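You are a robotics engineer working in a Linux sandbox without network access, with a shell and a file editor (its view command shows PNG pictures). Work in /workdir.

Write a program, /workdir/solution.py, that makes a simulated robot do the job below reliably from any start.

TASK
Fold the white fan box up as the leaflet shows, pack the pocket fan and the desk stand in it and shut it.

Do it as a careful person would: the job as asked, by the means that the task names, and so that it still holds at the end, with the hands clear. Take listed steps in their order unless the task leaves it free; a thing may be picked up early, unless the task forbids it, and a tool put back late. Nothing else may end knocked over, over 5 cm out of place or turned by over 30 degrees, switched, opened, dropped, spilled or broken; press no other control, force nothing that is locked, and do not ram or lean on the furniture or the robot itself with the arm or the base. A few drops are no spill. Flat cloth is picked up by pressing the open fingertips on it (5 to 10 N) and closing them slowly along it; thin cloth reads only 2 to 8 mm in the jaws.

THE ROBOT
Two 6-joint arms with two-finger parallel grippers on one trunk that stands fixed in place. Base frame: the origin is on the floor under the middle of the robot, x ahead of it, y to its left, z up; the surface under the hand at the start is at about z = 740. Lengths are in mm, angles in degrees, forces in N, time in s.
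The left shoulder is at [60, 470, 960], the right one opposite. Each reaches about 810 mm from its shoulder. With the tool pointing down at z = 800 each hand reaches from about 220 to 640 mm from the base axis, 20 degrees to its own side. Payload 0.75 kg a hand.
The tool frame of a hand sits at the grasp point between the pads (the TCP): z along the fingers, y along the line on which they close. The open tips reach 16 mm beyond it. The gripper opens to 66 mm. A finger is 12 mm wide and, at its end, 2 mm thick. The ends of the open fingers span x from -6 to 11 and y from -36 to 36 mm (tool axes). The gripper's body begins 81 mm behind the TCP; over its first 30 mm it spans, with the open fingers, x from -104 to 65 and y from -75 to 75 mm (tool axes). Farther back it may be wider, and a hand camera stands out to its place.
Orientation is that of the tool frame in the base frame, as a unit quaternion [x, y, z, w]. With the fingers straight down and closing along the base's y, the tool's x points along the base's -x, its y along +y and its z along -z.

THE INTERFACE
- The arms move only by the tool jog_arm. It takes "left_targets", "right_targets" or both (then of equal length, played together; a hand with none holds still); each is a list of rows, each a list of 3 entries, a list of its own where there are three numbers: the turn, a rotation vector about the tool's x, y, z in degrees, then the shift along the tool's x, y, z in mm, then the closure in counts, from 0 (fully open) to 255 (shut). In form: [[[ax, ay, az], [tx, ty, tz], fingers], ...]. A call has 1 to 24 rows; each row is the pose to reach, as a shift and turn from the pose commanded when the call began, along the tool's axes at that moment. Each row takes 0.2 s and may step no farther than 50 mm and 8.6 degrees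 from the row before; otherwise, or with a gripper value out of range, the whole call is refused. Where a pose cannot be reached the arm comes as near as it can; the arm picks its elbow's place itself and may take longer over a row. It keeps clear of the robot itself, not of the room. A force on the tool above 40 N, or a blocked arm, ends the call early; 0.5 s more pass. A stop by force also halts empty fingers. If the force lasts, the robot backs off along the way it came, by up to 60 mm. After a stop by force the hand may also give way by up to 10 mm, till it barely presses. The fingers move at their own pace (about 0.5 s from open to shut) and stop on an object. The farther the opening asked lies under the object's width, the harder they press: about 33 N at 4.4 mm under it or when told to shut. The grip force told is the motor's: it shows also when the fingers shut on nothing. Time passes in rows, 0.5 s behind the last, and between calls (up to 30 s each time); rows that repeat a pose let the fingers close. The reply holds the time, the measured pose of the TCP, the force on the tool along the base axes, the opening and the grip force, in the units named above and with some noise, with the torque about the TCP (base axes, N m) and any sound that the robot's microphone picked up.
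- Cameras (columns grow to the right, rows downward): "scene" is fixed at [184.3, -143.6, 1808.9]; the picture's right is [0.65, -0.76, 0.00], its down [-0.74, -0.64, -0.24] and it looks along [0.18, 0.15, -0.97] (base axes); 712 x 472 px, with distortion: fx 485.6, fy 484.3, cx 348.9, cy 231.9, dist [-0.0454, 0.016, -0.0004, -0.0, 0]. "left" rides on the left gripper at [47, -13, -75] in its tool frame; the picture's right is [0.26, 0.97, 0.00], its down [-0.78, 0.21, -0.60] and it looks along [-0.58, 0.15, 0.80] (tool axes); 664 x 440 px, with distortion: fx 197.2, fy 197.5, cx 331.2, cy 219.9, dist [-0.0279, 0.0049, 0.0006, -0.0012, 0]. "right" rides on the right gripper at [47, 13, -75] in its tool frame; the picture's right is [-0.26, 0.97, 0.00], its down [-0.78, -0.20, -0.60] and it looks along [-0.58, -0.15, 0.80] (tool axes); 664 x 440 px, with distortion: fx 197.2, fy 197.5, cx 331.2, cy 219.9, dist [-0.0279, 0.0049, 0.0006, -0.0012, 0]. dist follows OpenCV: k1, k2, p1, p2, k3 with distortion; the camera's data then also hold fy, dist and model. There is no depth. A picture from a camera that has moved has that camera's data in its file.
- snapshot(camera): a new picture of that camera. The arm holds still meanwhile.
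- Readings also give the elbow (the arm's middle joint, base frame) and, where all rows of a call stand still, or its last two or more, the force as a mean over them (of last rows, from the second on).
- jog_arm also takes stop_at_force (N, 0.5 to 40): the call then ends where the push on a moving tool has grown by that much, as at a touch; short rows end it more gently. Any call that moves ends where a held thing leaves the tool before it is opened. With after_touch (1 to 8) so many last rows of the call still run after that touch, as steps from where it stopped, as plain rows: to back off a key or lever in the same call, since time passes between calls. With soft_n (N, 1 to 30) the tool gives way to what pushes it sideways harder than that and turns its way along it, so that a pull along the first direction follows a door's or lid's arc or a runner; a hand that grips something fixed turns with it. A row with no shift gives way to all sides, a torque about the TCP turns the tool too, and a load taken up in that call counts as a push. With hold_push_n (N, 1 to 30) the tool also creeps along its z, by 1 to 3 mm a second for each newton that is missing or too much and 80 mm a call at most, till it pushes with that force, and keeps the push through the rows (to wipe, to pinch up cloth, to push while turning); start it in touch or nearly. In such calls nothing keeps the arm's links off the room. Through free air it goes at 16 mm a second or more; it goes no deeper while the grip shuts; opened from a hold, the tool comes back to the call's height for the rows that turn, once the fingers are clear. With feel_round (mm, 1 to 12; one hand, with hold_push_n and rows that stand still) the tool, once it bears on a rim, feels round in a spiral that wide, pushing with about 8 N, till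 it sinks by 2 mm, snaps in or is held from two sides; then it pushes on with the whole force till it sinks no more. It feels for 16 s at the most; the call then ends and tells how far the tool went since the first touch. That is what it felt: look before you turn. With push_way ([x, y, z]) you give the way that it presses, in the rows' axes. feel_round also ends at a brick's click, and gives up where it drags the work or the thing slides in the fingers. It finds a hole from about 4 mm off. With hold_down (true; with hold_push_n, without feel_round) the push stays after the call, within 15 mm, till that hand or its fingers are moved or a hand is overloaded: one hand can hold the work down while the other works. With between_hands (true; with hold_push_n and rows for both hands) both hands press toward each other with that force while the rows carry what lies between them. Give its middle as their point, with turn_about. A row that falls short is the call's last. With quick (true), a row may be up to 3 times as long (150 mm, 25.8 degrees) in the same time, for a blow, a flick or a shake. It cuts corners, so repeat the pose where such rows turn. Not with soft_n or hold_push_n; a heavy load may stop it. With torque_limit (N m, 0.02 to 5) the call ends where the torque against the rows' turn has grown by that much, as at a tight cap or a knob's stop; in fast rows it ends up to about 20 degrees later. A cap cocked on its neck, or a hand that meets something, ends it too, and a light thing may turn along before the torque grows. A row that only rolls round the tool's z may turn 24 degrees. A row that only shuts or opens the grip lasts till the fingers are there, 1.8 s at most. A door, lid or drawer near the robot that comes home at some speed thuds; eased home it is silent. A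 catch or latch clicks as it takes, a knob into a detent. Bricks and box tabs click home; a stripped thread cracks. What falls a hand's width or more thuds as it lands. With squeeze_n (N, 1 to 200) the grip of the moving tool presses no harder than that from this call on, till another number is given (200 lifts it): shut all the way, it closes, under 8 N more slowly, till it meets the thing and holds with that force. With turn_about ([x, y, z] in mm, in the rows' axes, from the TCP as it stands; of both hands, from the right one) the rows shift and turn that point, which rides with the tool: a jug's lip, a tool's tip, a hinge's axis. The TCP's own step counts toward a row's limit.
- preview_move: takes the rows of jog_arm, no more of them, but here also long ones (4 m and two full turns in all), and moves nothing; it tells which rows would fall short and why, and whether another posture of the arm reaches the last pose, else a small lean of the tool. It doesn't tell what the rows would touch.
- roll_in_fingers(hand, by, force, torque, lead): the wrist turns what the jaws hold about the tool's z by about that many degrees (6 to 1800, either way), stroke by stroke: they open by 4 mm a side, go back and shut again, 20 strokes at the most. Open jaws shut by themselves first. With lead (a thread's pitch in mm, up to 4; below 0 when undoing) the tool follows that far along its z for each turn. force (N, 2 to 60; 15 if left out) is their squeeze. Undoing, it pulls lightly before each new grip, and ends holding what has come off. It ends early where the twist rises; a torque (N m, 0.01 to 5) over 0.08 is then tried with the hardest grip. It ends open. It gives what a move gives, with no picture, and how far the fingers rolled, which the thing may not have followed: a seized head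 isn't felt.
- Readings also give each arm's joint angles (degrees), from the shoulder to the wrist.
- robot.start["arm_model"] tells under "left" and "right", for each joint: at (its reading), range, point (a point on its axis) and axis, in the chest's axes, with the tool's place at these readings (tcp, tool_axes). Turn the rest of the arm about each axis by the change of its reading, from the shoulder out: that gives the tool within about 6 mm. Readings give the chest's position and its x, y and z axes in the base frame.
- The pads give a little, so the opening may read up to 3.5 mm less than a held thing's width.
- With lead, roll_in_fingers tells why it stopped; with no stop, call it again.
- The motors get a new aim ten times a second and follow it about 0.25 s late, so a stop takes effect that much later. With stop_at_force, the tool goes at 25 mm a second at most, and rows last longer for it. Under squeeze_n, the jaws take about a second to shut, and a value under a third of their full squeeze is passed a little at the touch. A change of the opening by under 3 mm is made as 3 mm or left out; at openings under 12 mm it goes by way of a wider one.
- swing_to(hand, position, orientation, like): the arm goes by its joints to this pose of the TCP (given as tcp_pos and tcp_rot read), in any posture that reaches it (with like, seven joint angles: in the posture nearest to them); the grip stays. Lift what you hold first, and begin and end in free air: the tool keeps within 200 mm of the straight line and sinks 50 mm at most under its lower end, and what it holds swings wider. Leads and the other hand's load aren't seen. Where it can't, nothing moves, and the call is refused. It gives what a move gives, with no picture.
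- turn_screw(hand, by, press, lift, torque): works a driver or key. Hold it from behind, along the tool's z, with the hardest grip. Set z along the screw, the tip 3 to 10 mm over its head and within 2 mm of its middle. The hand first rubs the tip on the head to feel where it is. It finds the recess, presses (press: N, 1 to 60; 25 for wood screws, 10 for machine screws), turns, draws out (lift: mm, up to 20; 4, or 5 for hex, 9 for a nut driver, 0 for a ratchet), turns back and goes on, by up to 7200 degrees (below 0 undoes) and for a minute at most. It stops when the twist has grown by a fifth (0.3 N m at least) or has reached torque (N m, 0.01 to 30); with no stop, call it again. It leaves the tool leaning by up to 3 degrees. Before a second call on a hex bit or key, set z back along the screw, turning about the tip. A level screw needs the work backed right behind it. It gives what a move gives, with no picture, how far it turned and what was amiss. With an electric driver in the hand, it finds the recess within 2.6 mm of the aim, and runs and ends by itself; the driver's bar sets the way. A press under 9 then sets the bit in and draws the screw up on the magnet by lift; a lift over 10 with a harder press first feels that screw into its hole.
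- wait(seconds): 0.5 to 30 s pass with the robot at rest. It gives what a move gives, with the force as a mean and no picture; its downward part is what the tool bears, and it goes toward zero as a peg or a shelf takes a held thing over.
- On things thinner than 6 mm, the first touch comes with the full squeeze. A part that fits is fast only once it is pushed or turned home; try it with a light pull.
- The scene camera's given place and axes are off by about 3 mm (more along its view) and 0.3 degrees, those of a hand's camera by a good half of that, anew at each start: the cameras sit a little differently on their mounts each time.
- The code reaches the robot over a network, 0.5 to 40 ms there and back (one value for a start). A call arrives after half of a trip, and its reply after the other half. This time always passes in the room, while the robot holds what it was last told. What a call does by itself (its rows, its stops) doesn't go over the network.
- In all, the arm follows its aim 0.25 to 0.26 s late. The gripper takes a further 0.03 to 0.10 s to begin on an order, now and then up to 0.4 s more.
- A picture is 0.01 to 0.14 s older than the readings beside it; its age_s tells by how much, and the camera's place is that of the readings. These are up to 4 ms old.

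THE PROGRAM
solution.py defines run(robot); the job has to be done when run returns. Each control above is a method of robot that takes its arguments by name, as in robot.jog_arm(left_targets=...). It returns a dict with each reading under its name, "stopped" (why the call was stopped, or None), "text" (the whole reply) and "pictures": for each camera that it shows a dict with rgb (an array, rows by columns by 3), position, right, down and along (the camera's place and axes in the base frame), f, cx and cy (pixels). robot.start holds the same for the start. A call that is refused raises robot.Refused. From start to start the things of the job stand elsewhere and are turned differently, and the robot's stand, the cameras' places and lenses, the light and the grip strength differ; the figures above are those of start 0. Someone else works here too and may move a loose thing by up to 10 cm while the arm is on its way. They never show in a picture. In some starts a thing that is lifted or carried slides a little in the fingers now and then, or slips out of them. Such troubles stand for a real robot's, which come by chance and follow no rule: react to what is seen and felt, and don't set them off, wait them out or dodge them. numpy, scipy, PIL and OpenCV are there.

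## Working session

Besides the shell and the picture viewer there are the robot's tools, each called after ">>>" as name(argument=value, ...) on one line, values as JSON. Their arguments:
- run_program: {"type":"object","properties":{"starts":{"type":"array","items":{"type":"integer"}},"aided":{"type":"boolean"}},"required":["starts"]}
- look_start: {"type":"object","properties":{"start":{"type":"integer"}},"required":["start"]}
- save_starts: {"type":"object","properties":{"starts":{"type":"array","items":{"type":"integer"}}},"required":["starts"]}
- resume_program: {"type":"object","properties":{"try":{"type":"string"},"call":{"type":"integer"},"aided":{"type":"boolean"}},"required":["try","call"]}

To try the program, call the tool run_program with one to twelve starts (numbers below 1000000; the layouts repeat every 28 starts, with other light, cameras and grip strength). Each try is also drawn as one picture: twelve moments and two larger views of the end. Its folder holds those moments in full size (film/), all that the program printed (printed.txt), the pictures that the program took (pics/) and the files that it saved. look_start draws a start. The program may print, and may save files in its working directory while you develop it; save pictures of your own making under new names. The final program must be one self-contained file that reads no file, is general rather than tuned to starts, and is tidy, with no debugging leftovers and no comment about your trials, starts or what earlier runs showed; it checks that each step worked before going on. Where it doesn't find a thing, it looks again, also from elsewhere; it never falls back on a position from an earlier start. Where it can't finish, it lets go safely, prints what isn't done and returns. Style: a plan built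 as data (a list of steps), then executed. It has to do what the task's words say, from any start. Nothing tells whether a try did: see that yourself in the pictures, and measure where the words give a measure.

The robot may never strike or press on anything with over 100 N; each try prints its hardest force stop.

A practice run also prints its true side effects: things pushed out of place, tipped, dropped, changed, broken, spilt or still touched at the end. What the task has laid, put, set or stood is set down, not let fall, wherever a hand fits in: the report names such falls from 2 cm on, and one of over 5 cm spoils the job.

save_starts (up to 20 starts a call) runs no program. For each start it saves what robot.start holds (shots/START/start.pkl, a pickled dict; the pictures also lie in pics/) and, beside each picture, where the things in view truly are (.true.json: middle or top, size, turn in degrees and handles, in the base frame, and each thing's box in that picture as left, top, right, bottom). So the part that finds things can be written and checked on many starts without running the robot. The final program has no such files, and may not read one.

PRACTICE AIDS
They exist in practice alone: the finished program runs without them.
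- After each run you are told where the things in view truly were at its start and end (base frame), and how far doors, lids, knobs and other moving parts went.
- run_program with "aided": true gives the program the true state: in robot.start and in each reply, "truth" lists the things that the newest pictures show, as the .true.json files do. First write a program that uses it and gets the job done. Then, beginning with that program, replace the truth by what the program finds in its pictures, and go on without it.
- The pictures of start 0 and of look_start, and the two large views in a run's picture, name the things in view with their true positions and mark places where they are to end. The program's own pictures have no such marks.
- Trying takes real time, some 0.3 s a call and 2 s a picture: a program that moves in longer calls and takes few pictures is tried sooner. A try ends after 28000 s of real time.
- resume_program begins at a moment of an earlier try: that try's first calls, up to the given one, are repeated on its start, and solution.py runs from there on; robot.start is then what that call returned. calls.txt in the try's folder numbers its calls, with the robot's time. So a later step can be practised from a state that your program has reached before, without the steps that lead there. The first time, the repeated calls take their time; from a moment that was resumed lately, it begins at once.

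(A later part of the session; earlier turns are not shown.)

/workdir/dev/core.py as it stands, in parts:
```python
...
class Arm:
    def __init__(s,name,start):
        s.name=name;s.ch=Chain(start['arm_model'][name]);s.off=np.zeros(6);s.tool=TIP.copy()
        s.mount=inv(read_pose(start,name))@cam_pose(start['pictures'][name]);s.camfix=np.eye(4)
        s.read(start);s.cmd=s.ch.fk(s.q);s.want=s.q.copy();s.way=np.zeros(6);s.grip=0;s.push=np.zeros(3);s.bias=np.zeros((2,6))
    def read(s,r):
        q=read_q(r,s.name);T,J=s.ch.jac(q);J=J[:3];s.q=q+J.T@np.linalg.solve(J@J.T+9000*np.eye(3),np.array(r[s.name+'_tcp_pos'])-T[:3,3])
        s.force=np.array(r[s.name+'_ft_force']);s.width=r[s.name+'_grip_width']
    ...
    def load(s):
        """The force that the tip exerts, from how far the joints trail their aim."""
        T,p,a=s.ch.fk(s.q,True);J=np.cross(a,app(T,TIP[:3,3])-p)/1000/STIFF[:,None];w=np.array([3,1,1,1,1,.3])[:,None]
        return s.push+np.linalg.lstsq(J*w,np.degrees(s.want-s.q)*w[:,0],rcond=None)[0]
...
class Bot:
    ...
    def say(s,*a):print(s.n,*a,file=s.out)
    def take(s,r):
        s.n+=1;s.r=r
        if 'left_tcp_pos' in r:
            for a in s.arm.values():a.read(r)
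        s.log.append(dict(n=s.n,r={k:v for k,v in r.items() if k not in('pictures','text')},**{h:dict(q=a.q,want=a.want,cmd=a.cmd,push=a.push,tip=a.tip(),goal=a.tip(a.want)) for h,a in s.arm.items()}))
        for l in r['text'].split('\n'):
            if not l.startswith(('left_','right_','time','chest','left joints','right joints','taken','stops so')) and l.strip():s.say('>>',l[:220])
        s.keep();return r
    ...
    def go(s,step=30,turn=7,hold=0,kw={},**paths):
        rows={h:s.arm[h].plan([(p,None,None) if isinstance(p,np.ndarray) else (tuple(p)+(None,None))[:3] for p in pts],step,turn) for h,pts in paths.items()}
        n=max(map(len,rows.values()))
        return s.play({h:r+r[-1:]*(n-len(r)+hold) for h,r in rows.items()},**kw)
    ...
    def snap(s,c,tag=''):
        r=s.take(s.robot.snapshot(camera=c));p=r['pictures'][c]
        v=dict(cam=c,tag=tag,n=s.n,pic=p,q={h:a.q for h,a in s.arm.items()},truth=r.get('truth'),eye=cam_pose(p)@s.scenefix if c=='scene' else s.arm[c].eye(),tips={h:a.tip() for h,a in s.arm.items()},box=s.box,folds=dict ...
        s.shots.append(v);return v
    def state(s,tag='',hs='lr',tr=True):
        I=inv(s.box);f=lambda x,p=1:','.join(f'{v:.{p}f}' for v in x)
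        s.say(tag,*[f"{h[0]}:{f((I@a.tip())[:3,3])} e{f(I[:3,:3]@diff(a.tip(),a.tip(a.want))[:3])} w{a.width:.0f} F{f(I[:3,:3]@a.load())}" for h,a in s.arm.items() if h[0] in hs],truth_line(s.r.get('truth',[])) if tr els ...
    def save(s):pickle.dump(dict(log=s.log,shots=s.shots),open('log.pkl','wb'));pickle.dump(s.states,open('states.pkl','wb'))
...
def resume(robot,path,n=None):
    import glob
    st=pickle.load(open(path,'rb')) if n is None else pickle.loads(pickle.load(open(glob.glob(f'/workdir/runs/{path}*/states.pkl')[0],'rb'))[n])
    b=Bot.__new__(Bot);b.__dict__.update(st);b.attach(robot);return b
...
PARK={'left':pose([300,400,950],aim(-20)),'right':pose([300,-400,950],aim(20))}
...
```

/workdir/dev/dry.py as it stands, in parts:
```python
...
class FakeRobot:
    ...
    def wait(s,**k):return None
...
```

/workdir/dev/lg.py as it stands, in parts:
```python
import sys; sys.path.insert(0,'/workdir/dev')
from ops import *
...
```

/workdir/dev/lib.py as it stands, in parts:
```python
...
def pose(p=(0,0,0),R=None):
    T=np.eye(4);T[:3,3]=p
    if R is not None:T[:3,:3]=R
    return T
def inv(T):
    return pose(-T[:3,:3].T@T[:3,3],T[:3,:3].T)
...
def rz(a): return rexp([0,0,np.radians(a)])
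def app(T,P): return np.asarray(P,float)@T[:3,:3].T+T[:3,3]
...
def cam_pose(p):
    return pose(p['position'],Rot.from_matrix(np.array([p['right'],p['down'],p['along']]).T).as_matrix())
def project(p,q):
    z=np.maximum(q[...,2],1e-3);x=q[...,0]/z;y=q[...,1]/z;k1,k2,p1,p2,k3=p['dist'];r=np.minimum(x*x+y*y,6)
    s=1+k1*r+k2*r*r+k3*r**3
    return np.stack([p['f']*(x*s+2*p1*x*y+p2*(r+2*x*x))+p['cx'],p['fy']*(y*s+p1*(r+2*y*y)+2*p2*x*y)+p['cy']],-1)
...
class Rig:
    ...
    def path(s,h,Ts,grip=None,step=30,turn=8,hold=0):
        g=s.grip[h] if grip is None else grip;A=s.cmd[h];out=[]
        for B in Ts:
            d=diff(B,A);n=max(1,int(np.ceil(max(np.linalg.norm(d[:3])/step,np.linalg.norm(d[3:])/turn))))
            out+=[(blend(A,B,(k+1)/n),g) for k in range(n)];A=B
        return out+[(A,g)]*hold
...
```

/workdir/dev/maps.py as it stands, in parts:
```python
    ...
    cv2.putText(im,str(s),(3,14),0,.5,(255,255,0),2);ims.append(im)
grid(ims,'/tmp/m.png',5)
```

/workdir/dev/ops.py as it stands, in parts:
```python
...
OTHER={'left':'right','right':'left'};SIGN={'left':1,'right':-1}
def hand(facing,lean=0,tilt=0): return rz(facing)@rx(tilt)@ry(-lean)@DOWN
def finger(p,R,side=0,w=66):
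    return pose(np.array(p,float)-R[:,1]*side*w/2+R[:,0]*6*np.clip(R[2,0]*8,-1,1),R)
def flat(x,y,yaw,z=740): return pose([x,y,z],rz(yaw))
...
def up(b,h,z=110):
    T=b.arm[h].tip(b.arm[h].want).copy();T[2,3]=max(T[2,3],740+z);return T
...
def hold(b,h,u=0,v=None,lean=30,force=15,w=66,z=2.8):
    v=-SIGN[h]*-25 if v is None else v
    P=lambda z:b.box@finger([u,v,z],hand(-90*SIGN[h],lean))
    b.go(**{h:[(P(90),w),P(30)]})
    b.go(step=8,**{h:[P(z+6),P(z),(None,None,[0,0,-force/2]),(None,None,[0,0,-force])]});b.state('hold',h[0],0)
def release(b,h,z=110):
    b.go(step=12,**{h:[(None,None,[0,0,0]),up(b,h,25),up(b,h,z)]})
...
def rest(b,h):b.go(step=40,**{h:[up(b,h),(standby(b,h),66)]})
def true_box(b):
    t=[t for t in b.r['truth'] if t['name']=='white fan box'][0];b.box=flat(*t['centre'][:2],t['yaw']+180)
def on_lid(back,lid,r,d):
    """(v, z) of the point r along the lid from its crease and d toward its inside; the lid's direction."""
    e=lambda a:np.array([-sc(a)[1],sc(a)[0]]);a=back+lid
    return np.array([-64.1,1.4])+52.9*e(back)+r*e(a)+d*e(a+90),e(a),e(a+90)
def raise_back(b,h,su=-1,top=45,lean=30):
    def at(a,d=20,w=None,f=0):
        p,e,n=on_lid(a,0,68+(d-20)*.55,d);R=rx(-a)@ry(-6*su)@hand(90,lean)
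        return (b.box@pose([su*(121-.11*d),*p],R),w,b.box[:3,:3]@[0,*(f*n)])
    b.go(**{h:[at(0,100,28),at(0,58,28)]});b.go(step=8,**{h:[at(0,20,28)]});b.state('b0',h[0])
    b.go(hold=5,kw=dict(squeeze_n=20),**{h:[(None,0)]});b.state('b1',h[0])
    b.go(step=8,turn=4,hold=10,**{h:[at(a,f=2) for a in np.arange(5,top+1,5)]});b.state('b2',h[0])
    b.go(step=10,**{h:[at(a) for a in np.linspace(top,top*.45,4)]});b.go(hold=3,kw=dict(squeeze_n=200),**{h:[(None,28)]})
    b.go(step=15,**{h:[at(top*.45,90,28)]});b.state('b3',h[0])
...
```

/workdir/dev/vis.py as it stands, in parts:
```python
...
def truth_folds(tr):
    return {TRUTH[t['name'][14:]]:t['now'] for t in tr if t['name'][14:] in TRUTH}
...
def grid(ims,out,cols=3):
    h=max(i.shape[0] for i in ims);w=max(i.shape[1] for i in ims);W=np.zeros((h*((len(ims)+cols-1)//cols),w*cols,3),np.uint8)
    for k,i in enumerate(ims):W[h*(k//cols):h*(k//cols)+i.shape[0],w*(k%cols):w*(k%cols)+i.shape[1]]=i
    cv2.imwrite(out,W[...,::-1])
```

>>> resume_program(try="056_start21", call=389, aided=true)

```text
start 21: the program ran to its end; ended at 738 s after 22 calls; force stops 1, the hardest at 40 N; side effects: none; picture: runs/058_start21/film.png
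truly, at the start (base frame, mm): white fan box middle [393.0, 94.0, 741.0], turned -178.0 degrees; pocket fan middle [329.0, 394.0, 751.0], turned 43.0 degrees; white fan box inside top [393.0, 93.0, 743.0], turned -178.0 degrees; desk stand middle [471.0, -259.0, 748.0], turned -125.0 degrees; white fan box inner wall middle [388.0, 244.0, 741.0], turned to -0.0 degrees (shut 90.0, open 0.0); white fan box wall top middle [389.0, 215.0, 741.0], turned to -0.0 degrees (shut 90.0, open 0.0); white fan box front wall middle [390.0, 185.0, 741.0], turned to -0.0 degrees (shut 90.0, open 0.0); white fan box left front ear middle [543.0, 189.0, 741.0], turned to -0.0 degrees (shut 90.0, open 0.0); white fan box right back ear middle [243.0, -1.0, 741.0], turned to 0.0 degrees (shut 90.0, open 0.0); white fan box right lid wing middle [258.0, -90.0, 741.0], turned to 0.0 degrees (shut 90.0, open 0.0); white fan box back wall middle [396.0, 4.0, 741.0], turned to -0.0 degrees (shut 90.0, open 0.0); white fan box right side middle [240.0, 89.0, 741.0], turned to 0.0 degrees (shut 90.0, open 0.0); white fan box lid middle [399.0, -82.0, 741.0], turned to -0.0 degrees (shut 90.0, open 0.0); white fan box left side middle [546.0, 99.0, 741.0], turned to 0.0 degrees (shut 90.0, open 0.0); white fan box lid flap middle [402.0, -163.0, 741.0], turned to -0.0 degrees (shut 90.0, open 0.0); white fan box right front ear middle [237.0, 179.0, 741.0], turned to -0.0 degrees (shut 90.0, open 0.0)
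truly, at the end (base frame, mm): white fan box middle [449.0, 153.0, 741.0], turned -180.0 degrees; pocket fan middle [329.0, 394.0, 751.0], turned 43.0 degrees; white fan box inside top [449.0, 151.0, 743.0], turned -180.0 degrees; desk stand middle [511.0, -281.0, 748.0], turned -124.0 degrees; white fan box back wall middle [449.0, 69.0, 760.0], turned to 43.2 degrees (shut 90.0, open 0.0); white fan box inner wall middle [449.0, 210.0, 770.0], turned to 98.6 degrees (shut 90.0, open 0.0); white fan box wall top middle [449.0, 214.0, 795.0], turned to 80.5 degrees (shut 90.0, open 0.0); white fan box front wall middle [449.0, 217.0, 768.0], turned to 89.5 degrees (shut 90.0, open 0.0); white fan box right back ear middle [351.0, 91.0, 769.0], turned to 87.1 degrees (shut 90.0, open 0.0); white fan box left back ear middle [547.0, 90.0, 768.0], turned to 86.1 degrees (shut 90.0, open 0.0); white fan box lid flap middle [449.0, -17.0, 873.0], turned to 99.7 degrees (shut 90.0, open 0.0); white fan box lid middle [449.0, 8.0, 819.0], turned to 0.7 degrees (shut 90.0, open 0.0); white fan box right side middle [322.0, 153.0, 768.0], turned to 88.7 degrees (shut 90.0, open 0.0); white fan box left side middle [576.0, 153.0, 768.0], turned to 89.5 degrees (shut 90.0, open 0.0); white fan box left lid wing middle [568.0, 19.0, 835.0], turned to 99.4 degrees (shut 90.0, open 0.0); white fan box right lid wing middle [329.0, 19.0, 835.0], turned to 94.4 degrees (shut 90.0, open 0.0)
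truly, parts that move: white fan box inner wall turns from 90 (shut) to 0 (open) degrees: -0 at the start, -0 to 98.7 on the way, 98.6 at the end; white fan box wall top turns from 90 (shut) to 0 (open) degrees: -0 at the start, -0 to 80.5 on the way, 80.5 at the end; white fan box front wall turns from 90 (shut) to 0 (open) degrees: -0 at the start, -0 to 90.2 on the way, 89.5 at the end; white fan box left front ear turns from 90 (shut) to 0 (open) degrees: -0 at the start, -0 to -0 on the way, -0 at the end; white fan box right back ear turns from 90 (shut) to 0 (open) degrees: 0 at the start, 0 to 112.4 on the way, 87.1 at the end; white fan box right lid wing turns from 90 (shut) to 0 (open) degrees: 0 at the start, 0 to 94.4 on the way, 94.4 at the end; white fan box back wall turns from 90 (shut) to 0 (open) degrees: -0 at the start, -0 to 91.2 on the way, 43.2 at the end; white fan box right side turns from 90 (shut) to 0 (open) degrees: 0 at the start, 0 to 88.7 on the way, 88.7 at the end
```

```bash
cd /workdir; dev/o 2 -4
```

```text
runs/058_start21
392 stop l:2.0,72.0,39.6 e2.0,2.5,-2.5 w66 F0.1,-2.6,2.0 | 436,37,741 y-1 back=16 front=90 inner=99 Fbe=85 Fs=90 flap=99 Nbe=87 Nfe=90 Nw=94 Ns=89 rim=80
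393 s0 r:-0.0,-226.1,17.8 e-0.0,3.0,0.1 w28 F-1.7,-3.9,2.3 | 436,37,741 y-1 Fw=100
394 s1 l:5.0,70.5,40.8 e5.0,1.1,-1.3 w66 F-5.8,1.3,4.8 r:1.6,-146.0,115.4 e1.6,3.0,3.0 w28 F-2.1,-1.0,1.9 | 437,27,764 y0 tilt20 back=29 lid=4
395 s2 l:6.5,71.9,40.8 e6.5,2.4,-1.3 w66 F-6.3,0.2,4.6 r:1.4,-67.0,143.4 e1.4,2.8,5.4 w28 F-1.5,1.4,-2.1 | 440,27,788 y1 tilt47 lid=1
397 s3 l:9.5,75.6,40.5 e9.5,6.2,-1.6 w66 F-6.9,-3.4,3.5 r:4.3,-10.4,131.0 e4.3,2.4,12.6 w29 F-0.4,5.2,-8.7 | 443,31,789 y1 tilt49 back=90 Fbe=90 Nbe=90
398 s55 l:13.1,80.8,39.4 e13.1,11.4,-2.7 w66 F-7.0,-8.9,2.4 r:8.1,8.5,136.6 e8.1,5.6,34.9 w29 F7.1,16.2,-20.9 | 447,41,794 y1 tilt56 Fbe=102 lid=-2 flap=120 Nbe=102
399 s65 l:14.6,81.9,39.6 e14.6,12.5,-2.5 w66 F-7.8,-9.7,2.2 r:9.2,20.6,138.4 e9.3,9.8,49.9 w29 F8.6,18.1,-28.7 | 448,48,796 y1 tilt60 Fbe=112 lid=-9 flap=148 Nbe=112
401 >> stopped in row 3 (right hand): the force on the tool passed its limit at 40 N (the readings are from after the stop); the commanded pose is now the measured one
401 s75 l:13.8,81.7,39.3 e0.0,0.0,0.0 w66 F0.0,0.0,0.0 r:9.4,21.9,132.2 e0.0,0.0,0.0 w28 F0.0,0.0,0.0 | 449,116,775 y1 tilt32 back=57 Fbe=88 lid=0 flap=106 Nbe=90
402 s85 l:14.8,82.3,39.5 e1.0,0.6,0.2 w66 F-0.4,-0.5,-0.1 r:-0.9,18.0,59.4 e-0.9,-1.2,0.3 w31 F1.6,5.6,-5.7 | 449,148,747 y-1 tilt5 flap=100 Nbe=87
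403 s90 l:14.8,82.4,39.5 e1.0,0.7,0.2 w66 F-0.3,-0.6,-0.2 r:-2.3,18.9,51.8 e-2.3,-0.7,0.4 w31 F3.3,6.3,-5.6 | 448,150,744 y-1 tilt2 back=60
405 f6 r:-3.0,18.3,46.4 e-2.9,-1.3,-5.1 w31 F-0.0,-0.6,-4.7 | 448,152,742 y-1
406 f12 r:-6.0,12.8,33.7 e-6.0,-6.9,-17.8 w31 F0.2,-0.2,-4.9 | 448,152,741 y-1 back=58
407 f18 r:-9.6,7.5,19.0 e-9.6,-12.1,-32.5 w31 F-1.2,-2.1,-3.0 | 448,152,741 y-1 back=56
409 free l:15.2,82.8,39.4 e1.4,1.1,0.1 w66 F-0.5,-0.9,-0.2 r:1.2,-155.0,168.6 e1.2,-0.8,2.8 w31 F0.6,2.7,-3.6 | 449,153,741 y0 back=43 Fbe=86
410 later l:15.1,82.8,39.4 e1.3,1.1,0.1 w66 F-0.3,-0.9,0.1 r:-0.5,-155.7,169.0 e-0.5,-1.4,3.3 w31 F3.5,5.4,-5.8 | 449,153,741 y0
```

```bash
cd /workdir
cat > /tmp/t.py <<'E'
import sys; sys.path.insert(0,'/workdir/dev')
from vis import *
import glob
ims=[]
for st in range(12):
    s=pickle.load(open(f'shots/{st}/start.pkl','rb'));p=s['pictures']['scene']
    tr=json.load(open(glob.glob(f'shots/{st}/pics/*scene*.true.json')[0]));tr=tr if isinstance(tr,list) else tr['things']
    for nm,r in(('pocket fan',45),('desk stand',22)):
        t=[t for t in tr if t['name']==nm]
        if not t:ims.append(np.zeros((200,200,3),np.uint8));continue
        t=t[0];g=(np.stack(np.meshgrid(np.arange(200),np.arange(200)),-1)-100)*(1 if r>30 else .5)
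        P=app(pose(t['centre'],rz(t['yaw'])),np.dstack([g[...,0],-g[...,1],np.zeros((200,200))+8]));px=project(p,app(inv(cam_pose(p)),P)).astype(np.float32)
        im=cv2.remap(p['rgb'],px[...,0],px[...,1],cv2.INTER_CUBIC);cv2.putText(im,f"{st} {t['size']}",(2,12),0,.4,(255,255,0));ims.append(im)
grid(ims,'/tmp/m.png',6)
E
ulimit -v 2500000; OMP_NUM_THREADS=1 timeout 500 python3 /tmp/t.py
```

```text
(no output)
```

View /tmp/m.png

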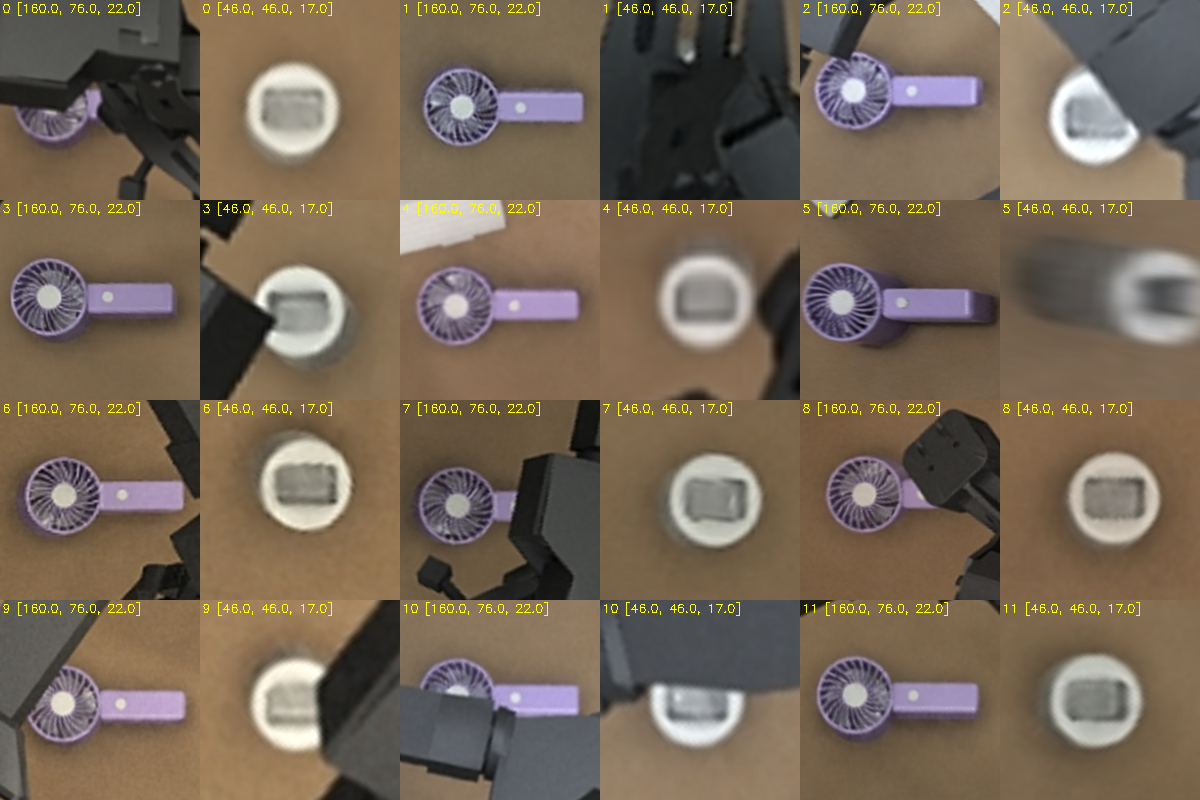

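```bash
cd /workdir; python3 - <<'E'
s=open('dev/ops.py').read()
a=s.index('def raise_back')
s=s[:a]+'''def raise_back(b,h,su=-1,top=65,lean=45):
    def at(a,d=15,w=None,f=0):
        p,e,n=on_lid(a,0,46+(d-15)*min(1,55/max(d,55)),d);R=rx(-a)@ry(-9*su)@hand(90,lean)
        return (b.box@pose([su*(122-.156*d),*p],R),w,b.box[:3,:3]@[0,*(f*n)])
    b.go(**{h:[at(0,100,28),at(0,55,28)]});b.go(step=8,**{h:[at(0,15,28)]});b.state('b0',h[0])
    b.go(hold=5,kw=dict(squeeze_n=25),**{h:[(None,0)]});b.state('b1',h[0])
    b.go(step=8,turn=4,hold=2,**{h:[at(a,f=2.5) for a in np.arange(5,top+1,5)]});b.take(b.robot.wait(seconds=8));b.state('b2',h[0])
    b.go(step=10,**{h:[at(a) for a in np.linspace(top,top*.55,4)]});b.go(hold=3,kw=dict(squeeze_n=200),**{h:[(None,28)]})
    b.go(step=15,**{h:[at(top*.55,55,28),at(top*.55,90,28)]});b.state('b3',h[0])
def hold_rim(b,h,u=0,lean=55,force=18):
    R=hand(-90,lean);P=lambda z:b.box@finger([u,61.5,z],R)
    b.go(**{h:[(P(110),60),P(75)]});b.go(step=5,**{h:[P(55.5),(None,None,[0,0,-force/2]),(None,None,[0,0,-force])]});b.state('rim',h[0])
def shut(b,h,start,u=0,lean=45):
    R=hand(90,lean);P=lambda p,f=(0,0):(b.box@pose(np.array([u,*p])+R[:,0]*6,R),30,b.box[:3,:3]@[0,*f]);o=OTHER[h]
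    def at(back,lid,f=2.5):
        if back<58:
            p,e,n=on_lid(back,0,119.6,-1.4);return P(p+[17,-27],(2,0))
        p,e,n=on_lid(back,lid,88,-1.4);return P(p,f*n+[1+lid/90,0])
    p=on_lid(start,0,119.6,0)[0]
    b.go(**{h:[P(p+[-35,60]),P(p+[-35,-30]),P(p+[0,-30])]});b.state('s0',h[0])
    b.go(step=10,**{h:[at(a,0) for a in(*np.arange(start,58,8),66,74,82,90)]});b.state('s2')
    b.go(step=10,**{h:[at(90,a) for a in(10,20,30,40)]});b.state('s3')
    for a in(55,65,72,79):
        b.go(step=5,**{h:[at(90,a)]});b.state(f's{a}')
        if a==65:b.snap('left')
    b.go(step=8,**{o:[(None,None,[0,0,0]),b.box@pose([0,85,75],hand(-90,55)),b.box@pose([0,150,90],hand(-90,45))]});b.state('off')
    b.go(step=5,**{h:[at(90,90)]});b.state('s90',h[0]);b.snap('left')
    for f in(8,14,20):b.go(hold=3,**{h:[(None,None,[0,0,-f])]});b.state(f'f{f}',h[0])
    release(b,h,90);b.go(**{h:[P((-150,170))]});b.state('free');b.take(b.robot.wait(seconds=10));b.state('later');b.snap('left')
def wrap(a,half=180):return (a+half)%(2*half)-half
def carry(b,h,x,y,facing,z,width,u,v,turn=0):
    P=lambda z:pose([x,y,740+z],hand(facing));Q=lambda z:b.box@pose([u,v,z],hand(turn))
    b.go(**{h:[up(b,h),(P(110),66),P(45)]});b.go(step=10,**{h:[P(z)]});b.state('p0',h[0])
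    b.go(hold=7,kw=dict(squeeze_n=25),**{h:[(None,0)]});b.state('p1',h[0])
    b.go(step=15,**{h:[P(100)]});b.go(**{h:[Q(100)]});b.state('p2',h[0])
    b.go(step=8,**{h:[Q(z+3),(None,None,[0,0,-4])]});b.state('p3',h[0])
    b.go(hold=3,kw=dict(squeeze_n=200),**{h:[(None,width+14,[0,0,0])]});b.go(step=15,**{h:[Q(110)]});rest(b,h)
    b.say([(t['name'],t['centre'],t['yaw'],t['tilt']) for t in b.r['truth'] if 'box' not in t['name']])
'''
open('dev/ops.py','w').write(s)
E
cat > solution.py <<'E'
import sys; sys.path.insert(0,'/workdir/dev')
from ops import *
def run(robot):
    b=resume(robot,'053',379)
    try: exp(b)
    finally: b.save()
def exp(b):
    T={t['name']:t for t in b.r['truth']}
    hold(b,'left',50,5,lean=20,force=18,w=20)
    raise_back(b,'right');release(b,'left');b.go(right=[PARK['right']]);b.snap('scene');true_box(b);a=truth_folds(b.r['truth'])['back']
    f=T['pocket fan'];c=app(flat(*f['centre'][:2],f['yaw']),[12,0,0]);fa=wrap(f['yaw']+20,90)-20;s=np.cos(np.radians(fa-f['yaw']))
    carry(b,'left',*c[:2],fa,6,30,28+12*s,-7);b.go(left=[PARK['left']])
    carry(b,'right',*T['desk stand']['centre'][:2],20,5,46,-86,-7);b.snap('scene');true_box(b)
    hold_rim(b,'left');shut(b,'right',a)
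E
```

```text
(no output)
```

>>> resume_program(try="053_start21", call=379, aided=true)

```text
start 21: the program crashed; ended at 721 s after 18 calls; force stops 0; side effects: pocket fan is still touched; picture: runs/059_start21/film.png
truly, at the start (base frame, mm): white fan box middle [393.0, 94.0, 741.0], turned -178.0 degrees; pocket fan middle [329.0, 394.0, 751.0], turned 43.0 degrees; white fan box inside top [393.0, 93.0, 743.0], turned -178.0 degrees; desk stand middle [471.0, -259.0, 748.0], turned -125.0 degrees; white fan box inner wall middle [388.0, 244.0, 741.0], turned to -0.0 degrees (shut 90.0, open 0.0); white fan box wall top middle [389.0, 215.0, 741.0], turned to -0.0 degrees (shut 90.0, open 0.0); white fan box front wall middle [390.0, 185.0, 741.0], turned to -0.0 degrees (shut 90.0, open 0.0); white fan box left front ear middle [543.0, 189.0, 741.0], turned to -0.0 degrees (shut 90.0, open 0.0); white fan box right back ear middle [243.0, -1.0, 741.0], turned to 0.0 degrees (shut 90.0, open 0.0); white fan box right lid wing middle [258.0, -90.0, 741.0], turned to 0.0 degrees (shut 90.0, open 0.0); white fan box back wall middle [396.0, 4.0, 741.0], turned to -0.0 degrees (shut 90.0, open 0.0); white fan box right side middle [240.0, 89.0, 741.0], turned to 0.0 degrees (shut 90.0, open 0.0); white fan box lid middle [399.0, -82.0, 741.0], turned to -0.0 degrees (shut 90.0, open 0.0); white fan box left side middle [546.0, 99.0, 741.0], turned to 0.0 degrees (shut 90.0, open 0.0); white fan box lid flap middle [402.0, -163.0, 741.0], turned to -0.0 degrees (shut 90.0, open 0.0); white fan box right front ear middle [237.0, 179.0, 741.0], turned to -0.0 degrees (shut 90.0, open 0.0)
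truly, at the end (base frame, mm): white fan box middle [434.0, 33.0, 741.0], turned 180.0 degrees; pocket fan middle [331.0, 393.0, 846.0], turned 43.0 degrees; white fan box inside top [434.0, 31.0, 743.0], turned 180.0 degrees; desk stand middle [511.0, -281.0, 748.0], turned -124.0 degrees; white fan box lid flap middle [434.0, -167.0, 842.0], turned to 99.6 degrees (shut 90.0, open 0.0); white fan box right lid wing middle [315.0, -122.0, 815.0], turned to 97.4 degrees (shut 90.0, open 0.0); white fan box wall top middle [434.0, 94.0, 795.0], turned to 80.4 degrees (shut 90.0, open 0.0); white fan box front wall middle [434.0, 97.0, 768.0], turned to 89.5 degrees (shut 90.0, open 0.0); white fan box inner wall middle [434.0, 90.0, 770.0], turned to 98.7 degrees (shut 90.0, open 0.0); white fan box lid middle [434.0, -129.0, 796.0], turned to -0.4 degrees (shut 90.0, open 0.0); white fan box right side middle [307.0, 33.0, 768.0], turned to 88.7 degrees (shut 90.0, open 0.0); white fan box left lid wing middle [553.0, -122.0, 814.0], turned to 99.5 degrees (shut 90.0, open 0.0); white fan box right back ear middle [337.0, -29.0, 769.0], turned to 87.2 degrees (shut 90.0, open 0.0); white fan box back wall middle [434.0, -54.0, 755.0], turned to 29.4 degrees (shut 90.0, open 0.0); white fan box left side middle [561.0, 33.0, 768.0], turned to 89.8 degrees (shut 90.0, open 0.0)
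truly, parts that move: white fan box inner wall turns from 90 (shut) to 0 (open) degrees: -0 at the start, -0 to 98.7 on the way, 98.7 at the end; white fan box wall top turns from 90 (shut) to 0 (open) degrees: -0 at the start, -0 to 80.4 on the way, 80.4 at the end; white fan box front wall turns from 90 (shut) to 0 (open) degrees: -0 at the start, -0 to 89.5 on the way, 89.5 at the end; white fan box left front ear turns from 90 (shut) to 0 (open) degrees: -0 at the start, -0 to -0 on the way, -0 at the end; white fan box right back ear turns from 90 (shut) to 0 (open) degrees: 0 at the start, 0 to 87.4 on the way, 87.2 at the end; white fan box right lid wing turns from 90 (shut) to 0 (open) degrees: 0 at the start, 0 to 99.3 on the way, 97.4 at the end; white fan box back wall turns from 90 (shut) to 0 (open) degrees: -0 at the start, -0 to 63.2 on the way, 29.4 at the end; white fan box right side turns from 90 (shut) to 0 (open) degrees: 0 at the start, 0 to 88.7 on the way, 88.7 at the end
Traceback (most recent call last):
  File "solution.py", line 5, in run
    try: exp(b)
         ~~~^^^
  File "solution.py", line 12, in exp
    carry(b,'left',*c[:2],fa,6,30,28+12*s,-7);b.go(left=[PARK['left']])
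    ~~~~~^^^^^^^^^^^^^^^^^^^^^^^^^^^^^^^^^^^^
  File "/workdir/dev/ops.py", line 186, in carry
    b.go(step=15,**{h:[P(100)]});b.go(**{h:[Q(100)]});b.state('p2',h[0])
                                 ~~~~^^^^^^^^^^^^^^^^
  File "/workdir/dev/core.py", line 83, in go
    rows={h:s.arm[h].plan([(p,None,None) if isinstance(p,np.ndarray) else (tuple(p)+(None,None))[:3] for p in pts],step,turn) for h,pts in paths.items()}
            ~~~~~~~~~~~~~^^^^^^^^^^^^^^^^^^^^^^^^^^^^^^^^^^^^^^^^^^^^^^^^^^^^^^^^^^^^^^^^^^^^^^^^^^^^^^^^^^^^^^^^^^^^^^^^^^^^
  File "/workdir/dev/core.py", line 39, in plan
    q1=s.solve(blend(A,B,k),q);dq=np.degrees(q1-q);way=np.clip(way+dq/.06,-1,1);q=q1
  File "/workdir/dev/core.py", line 20, in solve
    if e>1 or q[2]<np.radians(14) or (q<s.ch.lim[:,0]+.04).any() or (q>s.ch.lim[:,1]-.04).any():raise Unreachable(f'{s.name} {T[:3,3]} q={np.degrees(q)} e={e:.1f}')
                                                                                                ^^^^^^^^^^^^^^^^^^^^^^^^^^^^^^^^^^^^^^^^^^^^^^^^^^^^^^^^^^^^^^^^^^^^
core.Unreachable: left [474.  26. 840.] q=[ 47.6  70.    1.7  -0.4 104.2  47.6] e=10.8
```

```bash
cd /workdir; dev/o 2 -4
```

```text
runs/059_start21
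381 hold l:49.9,0.1,4.1 e-0.1,0.7,-0.7 w21 F-0.1,-0.2,-17.8 
383 b0 r:-117.5,-157.6,21.1 e2.2,5.4,4.7 w28 F1.1,-2.3,-2.5 | 437,37,741 y0 front=90 inner=99 Fbe=85 Fw=100 Fs=90 flap=123 Nbe=87 Nw=99 Ns=89 rim=80
384 b1 r:-113.5,-157.1,19.5 e6.2,5.9,3.1 w2 F-5.3,-9.0,4.6 | 437,37,741 y0 Nw=97
387 b2 r:-115.1,-91.9,92.4 e4.5,0.4,-4.9 w2 F-5.2,-2.5,7.5 | 435,33,742 y0 back=63 Fbe=88 lid=2 Nw=98
390 b3 r:-107.3,-128.5,158.5 e0.7,0.5,-0.5 w28 F-0.7,-0.8,0.8 | 435,33,741 y0 back=29 Fbe=85 lid=-0 flap=100
395 p0 l:-98.4,369.7,4.1 e-2.2,0.5,-1.9 w64 F-0.0,2.2,5.2 | 434,33,741 y0
396 p1 l:-98.6,371.5,3.1 e-2.3,2.3,-2.9 w29 F-1.8,-1.1,8.8 | 434,33,741 y0
```

```bash
cd /workdir; grep -n snapshot runs/059_start21/calls.txt | tail -1; python3 - <<'E'
s=open('dev/ops.py').read()
s=s.replace("def carry(b,h,x,y,facing,z,width,u,v,turn=0):","def carry(b,h,x,y,facing,z,width,u,v,turn=0,lean=0):").replace("hand(facing));Q=lambda z:b.box@pose([u,v,z],hand(turn))","hand(facing,lean));Q=lambda z:b.box@pose([u,v,z],hand(turn,lean))")
open('dev/ops.py','w').write(s)
E
cat > solution.py <<'E'
import sys; sys.path.insert(0,'/workdir/dev')
from ops import *
def run(robot):
    b=resume(robot,'059',393)
    try: exp(b)
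    finally: b.save()
def exp(b):
    T={t['name']:t for t in b.r['truth']};true_box(b);a=29
    f=T['pocket fan'];c=app(flat(*f['centre'][:2],f['yaw']),[12,0,0]);fa=wrap(f['yaw']+20,90)-20;s=np.cos(np.radians(fa-f['yaw']))
    carry(b,'left',*c[:2],fa,7,30,28+12*s,-7,lean=18);b.go(left=[PARK['left']])
    carry(b,'right',*T['desk stand']['centre'][:2],20,5,46,-86,-7);b.snap('scene');true_box(b)
    hold_rim(b,'left');shut(b,'right',a)
E
```

```text
393:393 709.3 s snapshot
```

>>> resume_program(try="059_start21", call=393, aided=true)

```text
start 21: the program crashed; ended at 768 s after 23 calls; force stops 0; side effects: fan box front is still touched; fan box roll is still touched; picture: runs/060_start21/film.png
truly, at the start (base frame, mm): white fan box middle [393.0, 94.0, 741.0], turned -178.0 degrees; pocket fan middle [329.0, 394.0, 751.0], turned 43.0 degrees; white fan box inside top [393.0, 93.0, 743.0], turned -178.0 degrees; desk stand middle [471.0, -259.0, 748.0], turned -125.0 degrees; white fan box inner wall middle [388.0, 244.0, 741.0], turned to -0.0 degrees (shut 90.0, open 0.0); white fan box wall top middle [389.0, 215.0, 741.0], turned to -0.0 degrees (shut 90.0, open 0.0); white fan box front wall middle [390.0, 185.0, 741.0], turned to -0.0 degrees (shut 90.0, open 0.0); white fan box left front ear middle [543.0, 189.0, 741.0], turned to -0.0 degrees (shut 90.0, open 0.0); white fan box right back ear middle [243.0, -1.0, 741.0], turned to 0.0 degrees (shut 90.0, open 0.0); white fan box right lid wing middle [258.0, -90.0, 741.0], turned to 0.0 degrees (shut 90.0, open 0.0); white fan box back wall middle [396.0, 4.0, 741.0], turned to -0.0 degrees (shut 90.0, open 0.0); white fan box right side middle [240.0, 89.0,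 741.0], turned to 0.0 degrees (shut 90.0, open 0.0); white fan box lid middle [399.0, -82.0, 741.0], turned to -0.0 degrees (shut 90.0, open 0.0); white fan box left side middle [546.0, 99.0, 741.0], turned to 0.0 degrees (shut 90.0, open 0.0); white fan box lid flap middle [402.0, -163.0, 741.0], turned to -0.0 degrees (shut 90.0, open 0.0); white fan box right front ear middle [237.0, 179.0, 741.0], turned to -0.0 degrees (shut 90.0, open 0.0)
truly, at the end (base frame, mm): white fan box middle [466.0, 269.0, 742.0], turned 150.0 degrees; pocket fan middle [483.0, 242.0, 754.0], turned -30.0 degrees; white fan box inside top [465.0, 267.0, 743.0], turned 150.0 degrees; desk stand middle [352.0, 28.0, 748.0], turned -144.0 degrees; white fan box wall top middle [497.0, 322.0, 795.0], turned to 80.4 degrees (shut 90.0, open 0.0); white fan box front wall middle [498.0, 325.0, 768.0], turned to 89.5 degrees (shut 90.0, open 0.0); white fan box inner wall middle [495.0, 318.0, 770.0], turned to 98.7 degrees (shut 90.0, open 0.0); white fan box lid flap middle [360.0, 85.0, 822.0], turned to 99.5 degrees (shut 90.0, open 0.0); white fan box lid middle [382.0, 123.0, 782.0], turned to -2.2 degrees (shut 90.0, open 0.0); white fan box left side middle [576.0, 206.0, 768.0], turned to 89.8 degrees (shut 90.0, open 0.0); white fan box right side middle [356.0, 332.0, 768.0], turned to 88.7 degrees (shut 90.0, open 0.0); white fan box right lid wing middle [280.0, 186.0, 802.0], turned to 97.4 degrees (shut 90.0, open 0.0); white fan box left lid wing middle [487.0, 67.0, 802.0], turned to 99.5 degrees (shut 90.0, open 0.0); white fan box left back ear middle [519.0, 165.0, 768.0], turned to 85.0 degrees (shut 90.0, open 0.0); white fan box back wall middle [422.0, 192.0,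 752.0], turned to 22.6 degrees (shut 90.0, open 0.0); white fan box right back ear middle [350.0, 264.0, 769.0], turned to 86.8 degrees (shut 90.0, open 0.0)
truly, parts that move: white fan box inner wall turns from 90 (shut) to 0 (open) degrees: -0 at the start, -0 to 98.7 on the way, 98.7 at the end; white fan box wall top turns from 90 (shut) to 0 (open) degrees: -0 at the start, -0 to 80.4 on the way, 80.4 at the end; white fan box front wall turns from 90 (shut) to 0 (open) degrees: -0 at the start, -0 to 89.5 on the way, 89.5 at the end; white fan box left front ear turns from 90 (shut) to 0 (open) degrees: -0 at the start, -0 to -0 on the way, -0 at the end; white fan box right back ear turns from 90 (shut) to 0 (open) degrees: 0 at the start, 0 to 87.4 on the way, 86.8 at the end; white fan box right lid wing turns from 90 (shut) to 0 (open) degrees: 0 at the start, 0 to 99.3 on the way, 97.4 at the end; white fan box back wall turns from 90 (shut) to 0 (open) degrees: -0 at the start, -0 to 63.2 on the way, 22.6 at the end; white fan box right side turns from 90 (shut) to 0 (open) degrees: 0 at the start, 0 to 88.7 on the way, 88.7 at the end
Traceback (most recent call last):
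  File "solution.py", line 5, in run
    try: exp(b)
         ~~~^^^
  File "solution.py", line 12, in exp
    hold_rim(b,'left');shut(b,'right',a)
                       ~~~~^^^^^^^^^^^^^
  File "/workdir/dev/ops.py", line 171, in shut
    b.go(**{h:[P(p+[-35,60]),P(p+[-35,-30]),P(p+[0,-30])]});b.state('s0',h[0])
    ~~~~^^^^^^^^^^^^^^^^^^^^^^^^^^^^^^^^^^^^^^^^^^^^^^^^^^^
  File "/workdir/dev/core.py", line 85, in go
    return s.play({h:r+r[-1:]*(n-len(r)+hold) for h,r in rows.items()},**kw)
           ~~~~~~^^^^^^^^^^^^^^^^^^^^^^^^^^^^^^^^^^^^^^^^^^^^^^^^^^^^^^^^^^^
  File "/workdir/dev/core.py", line 78, in play
    if 'out of reach' in r['text']:raise RuntimeError('out of reach')
                                   ^^^^^^^^^^^^^^^^^^^^^^^^^^^^^^^^^^
RuntimeError: out of reach
```

```bash
cd /workdir; dev/o 2 -4
```

```text
runs/060_start21
395 p0 l:-98.2,369.5,5.0 e-2.0,0.3,-2.0 w64 F-0.3,1.0,5.3 | 434,33,741 y0 back=29 front=90 inner=99 Fw=100 Fs=90 flap=100 Nbe=87 Nw=97 Ns=89 rim=80
396 p1 l:-97.9,370.3,4.3 e-1.7,1.1,-2.7 w29 F-4.8,1.6,9.3 | 434,33,741 y0
398 p2 l:39.6,-4.0,97.3 e-0.4,3.0,-2.7 w29 F1.1,-2.2,0.5 | 434,33,741 y0 Fbe=85
399 p3 l:39.9,-5.1,7.7 e-0.1,1.9,-2.3 w29 F-1.3,0.7,-2.1 | 434,33,741 y0
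402 [('pocket fan', [462.0, 26.0, 754.0], -1.0, 0), ('desk stand', [511.0, -281.0, 748.0], -124.0, 0), ('leaflet', [737.0, 29.0, 873.0], -90.0, 0)]
405 p0 r:77.3,-315.0,6.8 e0.3,-1.0,1.8 w66 F1.2,1.1,-2.5 | 434,33,741 y0
406 p1 r:76.7,-315.1,5.3 e-0.3,-1.1,0.3 w43 F0.6,0.6,-0.7 | 434,33,741 y0
408 p2 r:-86.7,-6.9,100.8 e-0.7,0.1,0.8 w43 F0.4,-0.1,-0.4 | 449,233,741 y-32 back=28
409 p3 r:-86.2,-7.9,5.0 e-0.2,-0.9,-3.0 w43 F-0.1,-0.4,-2.1 | 461,261,753 y-29 tilt10 back=16 lid=-2 flap=115
412 [('pocket fan', [483.0, 242.0, 754.0], -30.0, 0), ('desk stand', [352.0, 28.0, 748.0], -144.0, 0), ('leaflet', [737.0, 29.0, 873.0], -90.0, 0)]
415 rim l:-1.6,61.6,58.9 e-1.6,3.5,-1.5 w61 F0.3,-2.1,-16.6 | 466,269,742 y-30 back=23 flap=100
416 >> right hand out of reach, approached as far as the arm can: row 10 (row 10: the arm can't take that pose from this posture; short by 20.0 mm and 2.0 degrees)
```

```bash
cd /workdir; python3 - <<'E'
s=open('dev/ops.py').read()
s=s.replace("b.go(step=15,**{h:[P(100)]});b.go(**{h:[Q(100)]});","b.go(step=15,**{h:[P(165)]});b.go(**{h:[Q(165),Q(80)]});").replace("b.go(step=15,**{h:[Q(110)]});rest(b,h)","b.go(step=15,**{h:[Q(70)]});b.go(**{h:[Q(170),PARK[h]]})").replace("[up(b,h),(P(110),66),P(45)]","[(P(165),66),P(45)]")
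open('dev/ops.py','w').write(s)
E
cat > solution.py <<'E'
import sys; sys.path.insert(0,'/workdir/dev')
from ops import *
def run(robot):
    b=resume(robot,'060',403)
    try: exp(b)
    finally: b.save()
def exp(b):
    T={t['name']:t for t in b.r['truth']};true_box(b);a=29
    carry(b,'right',*T['desk stand']['centre'][:2],20,5,46,-86,-7);b.snap('scene');true_box(b)
    hold_rim(b,'left');shut(b,'right',a)
E
```

```text
(no output)
```

>>> resume_program(try="060_start21", call=403, aided=true)

```text
start 21: the program ran to its end; ended at 805 s after 30 calls; force stops 1, the hardest at 40 N; side effects: none; picture: runs/061_start21/film.png
truly, at the start (base frame, mm): white fan box middle [393.0, 94.0, 741.0], turned -178.0 degrees; pocket fan middle [329.0, 394.0, 751.0], turned 43.0 degrees; white fan box inside top [393.0, 93.0, 743.0], turned -178.0 degrees; desk stand middle [471.0, -259.0, 748.0], turned -125.0 degrees; white fan box inner wall middle [388.0, 244.0, 741.0], turned to -0.0 degrees (shut 90.0, open 0.0); white fan box wall top middle [389.0, 215.0, 741.0], turned to -0.0 degrees (shut 90.0, open 0.0); white fan box front wall middle [390.0, 185.0, 741.0], turned to -0.0 degrees (shut 90.0, open 0.0); white fan box left front ear middle [543.0, 189.0, 741.0], turned to -0.0 degrees (shut 90.0, open 0.0); white fan box right back ear middle [243.0, -1.0, 741.0], turned to 0.0 degrees (shut 90.0, open 0.0); white fan box right lid wing middle [258.0, -90.0, 741.0], turned to 0.0 degrees (shut 90.0, open 0.0); white fan box back wall middle [396.0, 4.0, 741.0], turned to -0.0 degrees (shut 90.0, open 0.0); white fan box right side middle [240.0, 89.0, 741.0], turned to 0.0 degrees (shut 90.0, open 0.0); white fan box lid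 middle [399.0, -82.0, 741.0], turned to -0.0 degrees (shut 90.0, open 0.0); white fan box left side middle [546.0, 99.0, 741.0], turned to 0.0 degrees (shut 90.0, open 0.0); white fan box lid flap middle [402.0, -163.0, 741.0], turned to -0.0 degrees (shut 90.0, open 0.0); white fan box right front ear middle [237.0, 179.0, 741.0], turned to -0.0 degrees (shut 90.0, open 0.0)
truly, at the end (base frame, mm): white fan box middle [445.0, 49.0, 741.0], turned 180.0 degrees; pocket fan middle [472.0, 40.0, 754.0], turned -1.0 degrees; white fan box inside top [445.0, 47.0, 743.0], turned 180.0 degrees; desk stand middle [360.0, 46.0, 751.0], turned -144.0 degrees; white fan box wall top middle [445.0, 110.0, 795.0], turned to 89.2 degrees (shut 90.0, open 0.0); white fan box lid flap middle [445.0, -31.0, 897.0], turned to 98.2 degrees (shut 90.0, open 0.0); white fan box front wall middle [445.0, 113.0, 768.0], turned to 89.5 degrees (shut 90.0, open 0.0); white fan box inner wall middle [445.0, 106.0, 769.0], turned to 90.1 degrees (shut 90.0, open 0.0); white fan box lid middle [445.0, -51.0, 841.0], turned to 38.5 degrees (shut 90.0, open 0.0); white fan box right lid wing middle [326.0, -32.0, 845.0], turned to 97.4 degrees (shut 90.0, open 0.0); white fan box left lid wing middle [564.0, -32.0, 845.0], turned to 99.4 degrees (shut 90.0, open 0.0); white fan box back wall middle [445.0, -32.0, 762.0], turned to 49.8 degrees (shut 90.0, open 0.0); white fan box right side middle [318.0, 49.0, 768.0], turned to 89.1 degrees (shut 90.0, open 0.0); white fan box right back ear middle [347.0, -13.0, 768.0], turned to 87.2 degrees (shut 90.0, open 0.0); white fan box left side middle [572.0, 49.0, 768.0], turned to 89.7 degrees (shut 90.0, open 0.0); white fan box left back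 ear middle [542.0, -13.0, 768.0], turned to 87.0 degrees (shut 90.0, open 0.0)
truly, parts that move: white fan box inner wall turns from 90 (shut) to 0 (open) degrees: -0 at the start, -0 to 98.7 on the way, 90.1 at the end; white fan box wall top turns from 90 (shut) to 0 (open) degrees: -0 at the start, -0 to 89.2 on the way, 89.2 at the end; white fan box front wall turns from 90 (shut) to 0 (open) degrees: -0 at the start, -0 to 90.5 on the way, 89.5 at the end; white fan box left front ear turns from 90 (shut) to 0 (open) degrees: -0 at the start, -0 to -0 on the way, -0 at the end; white fan box right back ear turns from 90 (shut) to 0 (open) degrees: 0 at the start, 0 to 109.7 on the way, 87.2 at the end; white fan box right lid wing turns from 90 (shut) to 0 (open) degrees: 0 at the start, 0 to 97.4 on the way, 97.4 at the end; white fan box back wall turns from 90 (shut) to 0 (open) degrees: -0 at the start, -0 to 91.2 on the way, 49.8 at the end; white fan box right side turns from 90 (shut) to 0 (open) degrees: 0 at the start, 0 to 89.1 on the way, 89.1 at the end
```

```bash
cd /workdir; dev/o 2 -4
```

```text
runs/061_start21
405 p0 r:78.7,-314.6,6.0 e1.7,-0.6,1.0 w66 F-0.6,0.2,-0.5 | 434,33,741 y0 back=29 front=90 inner=99 Fbe=85 Fw=100 Fs=90 flap=100 Nbe=87 Nw=97 Ns=89 rim=80
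406 p1 r:78.0,-314.2,5.6 e1.0,-0.2,0.6 w43 F-1.0,-0.3,0.3 | 434,33,741 y0
408 p2 r:-87.1,-6.2,83.1 e-1.0,0.8,3.1 w43 F1.3,0.4,-2.1 | 434,33,741 y0
409 p3 r:-87.2,-7.6,8.0 e-1.2,-0.6,0.0 w43 F1.6,1.7,-5.2 | 434,33,741 y0
412 [('pocket fan', [462.0, 26.0, 754.0], -1.0, 0), ('desk stand', [350.0, 31.0, 751.0], -144.0, 0)]
415 rim l:2.5,58.4,61.7 e2.5,0.3,1.3 w61 F-2.0,1.1,-17.6 | 435,32,741 y0
416 s0 r:0.5,-218.7,50.1 e0.5,0.5,-0.7 w30 F-0.6,-0.0,0.4 | 435,32,741 y0
417 s2 l:2.7,58.1,61.6 e2.7,0.0,1.2 w61 F-2.0,1.0,-17.4 r:2.0,-68.3,139.5 e2.0,1.4,1.4 w30 F-3.5,-0.3,0.9 | 435,32,742 y0 back=85 Fbe=89 lid=7 Nbe=89
418 s3 l:2.7,58.0,61.6 e2.7,-0.1,1.2 w61 F-2.0,1.1,-17.3 r:4.3,-15.5,119.9 e4.3,-2.6,1.5 w30 F-1.8,4.8,-3.2 | 435,32,741 y0 back=90 lid=36
419 s55 l:2.7,58.0,61.6 e2.7,-0.1,1.2 w61 F-2.0,1.1,-17.3 r:4.2,1.9,103.3 e4.2,-1.1,1.6 w30 F-3.7,1.1,-2.5 | 435,32,741 y0 lid=54
420 s65 l:3.0,59.2,60.4 e3.0,1.1,0.0 w62 F-1.7,-0.3,-17.1 r:4.2,9.5,90.6 e4.2,-1.3,2.1 w30 F-3.1,1.4,-2.9 | 435,32,741 y0 lid=66
422 s72 l:3.6,60.5,60.1 e3.7,2.4,-0.3 w60 F-1.4,-2.0,-17.8 r:6.4,11.6,88.2 e6.4,-3.3,9.7 w30 F2.4,11.6,-11.3 | 437,33,741 y0 Fbe=97 Nbe=97
423 s79 l:6.2,63.2,60.1 e6.2,5.1,-0.3 w59 F-2.0,-4.6,-18.6 r:9.7,15.1,88.3 e9.7,-2.7,20.1 w31 F6.9,19.7,-19.1 | 439,35,742 y0 inner=95 Fbe=110 Nbe=110 rim=84
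424 off l:0.2,151.3,87.9 e0.2,1.3,-2.1 w59 F-2.7,1.2,2.5 r:12.0,19.4,88.3 e12.1,1.6,20.1 w30 F-2.3,5.3,-12.1 | 443,41,741 y1 Fbe=102 lid=67 Nbe=102
425 s90 r:14.2,25.9,88.4 e14.2,6.2,37.0 w30 F3.1,11.8,-21.5 | 445,48,741 y0 Fbe=98 Nbe=98
427 f8 r:14.5,26.3,88.4 e14.5,6.7,37.0 w30 F3.2,9.8,-26.4 | 445,48,741 y0
428 f14 r:14.7,26.3,88.3 e14.7,6.7,36.8 w30 F2.4,8.8,-32.0 | 445,48,741 y0 inner=91 rim=88
429 >> stopped in row 2 (right hand): the force on the tool passed its limit at 40 N (the readings are from after the stop); the commanded pose is now the measured one
429 f20 r:14.5,26.9,88.2 e0.0,0.0,0.0 w30 F0.0,0.0,0.0 | 445,49,741 y0 Fbe=95 Nbe=95
431 free l:-0.1,152.0,88.1 e0.2,-0.2,0.2 w59 F-0.1,0.2,0.1 r:-1.0,-154.4,164.0 e-1.0,-0.2,-1.7 w30 F0.2,-0.3,1.2 | 445,49,741 y0 back=50 Fbe=87 lid=38 Nbe=87
432 later l:0.4,151.8,88.2 e0.7,-0.5,0.3 w59 F-0.5,0.5,0.4 r:-2.3,-154.9,164.8 e-2.3,-0.7,-0.9 w30 F3.2,2.4,-0.8 | 445,49,741 y0
```

```bash
cd /workdir; python3 - <<'E'
import sys; sys.path.insert(0,'dev')
from vis import *
L=pickle.load(open('runs/061_start21/log.pkl','rb'))
grid([s['pic']['rgb'][::-1,::-1] for s in L['shots'] if s['n'] in(421,426)],'/tmp/m.png',2)
E
```

```text
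(no output)
```

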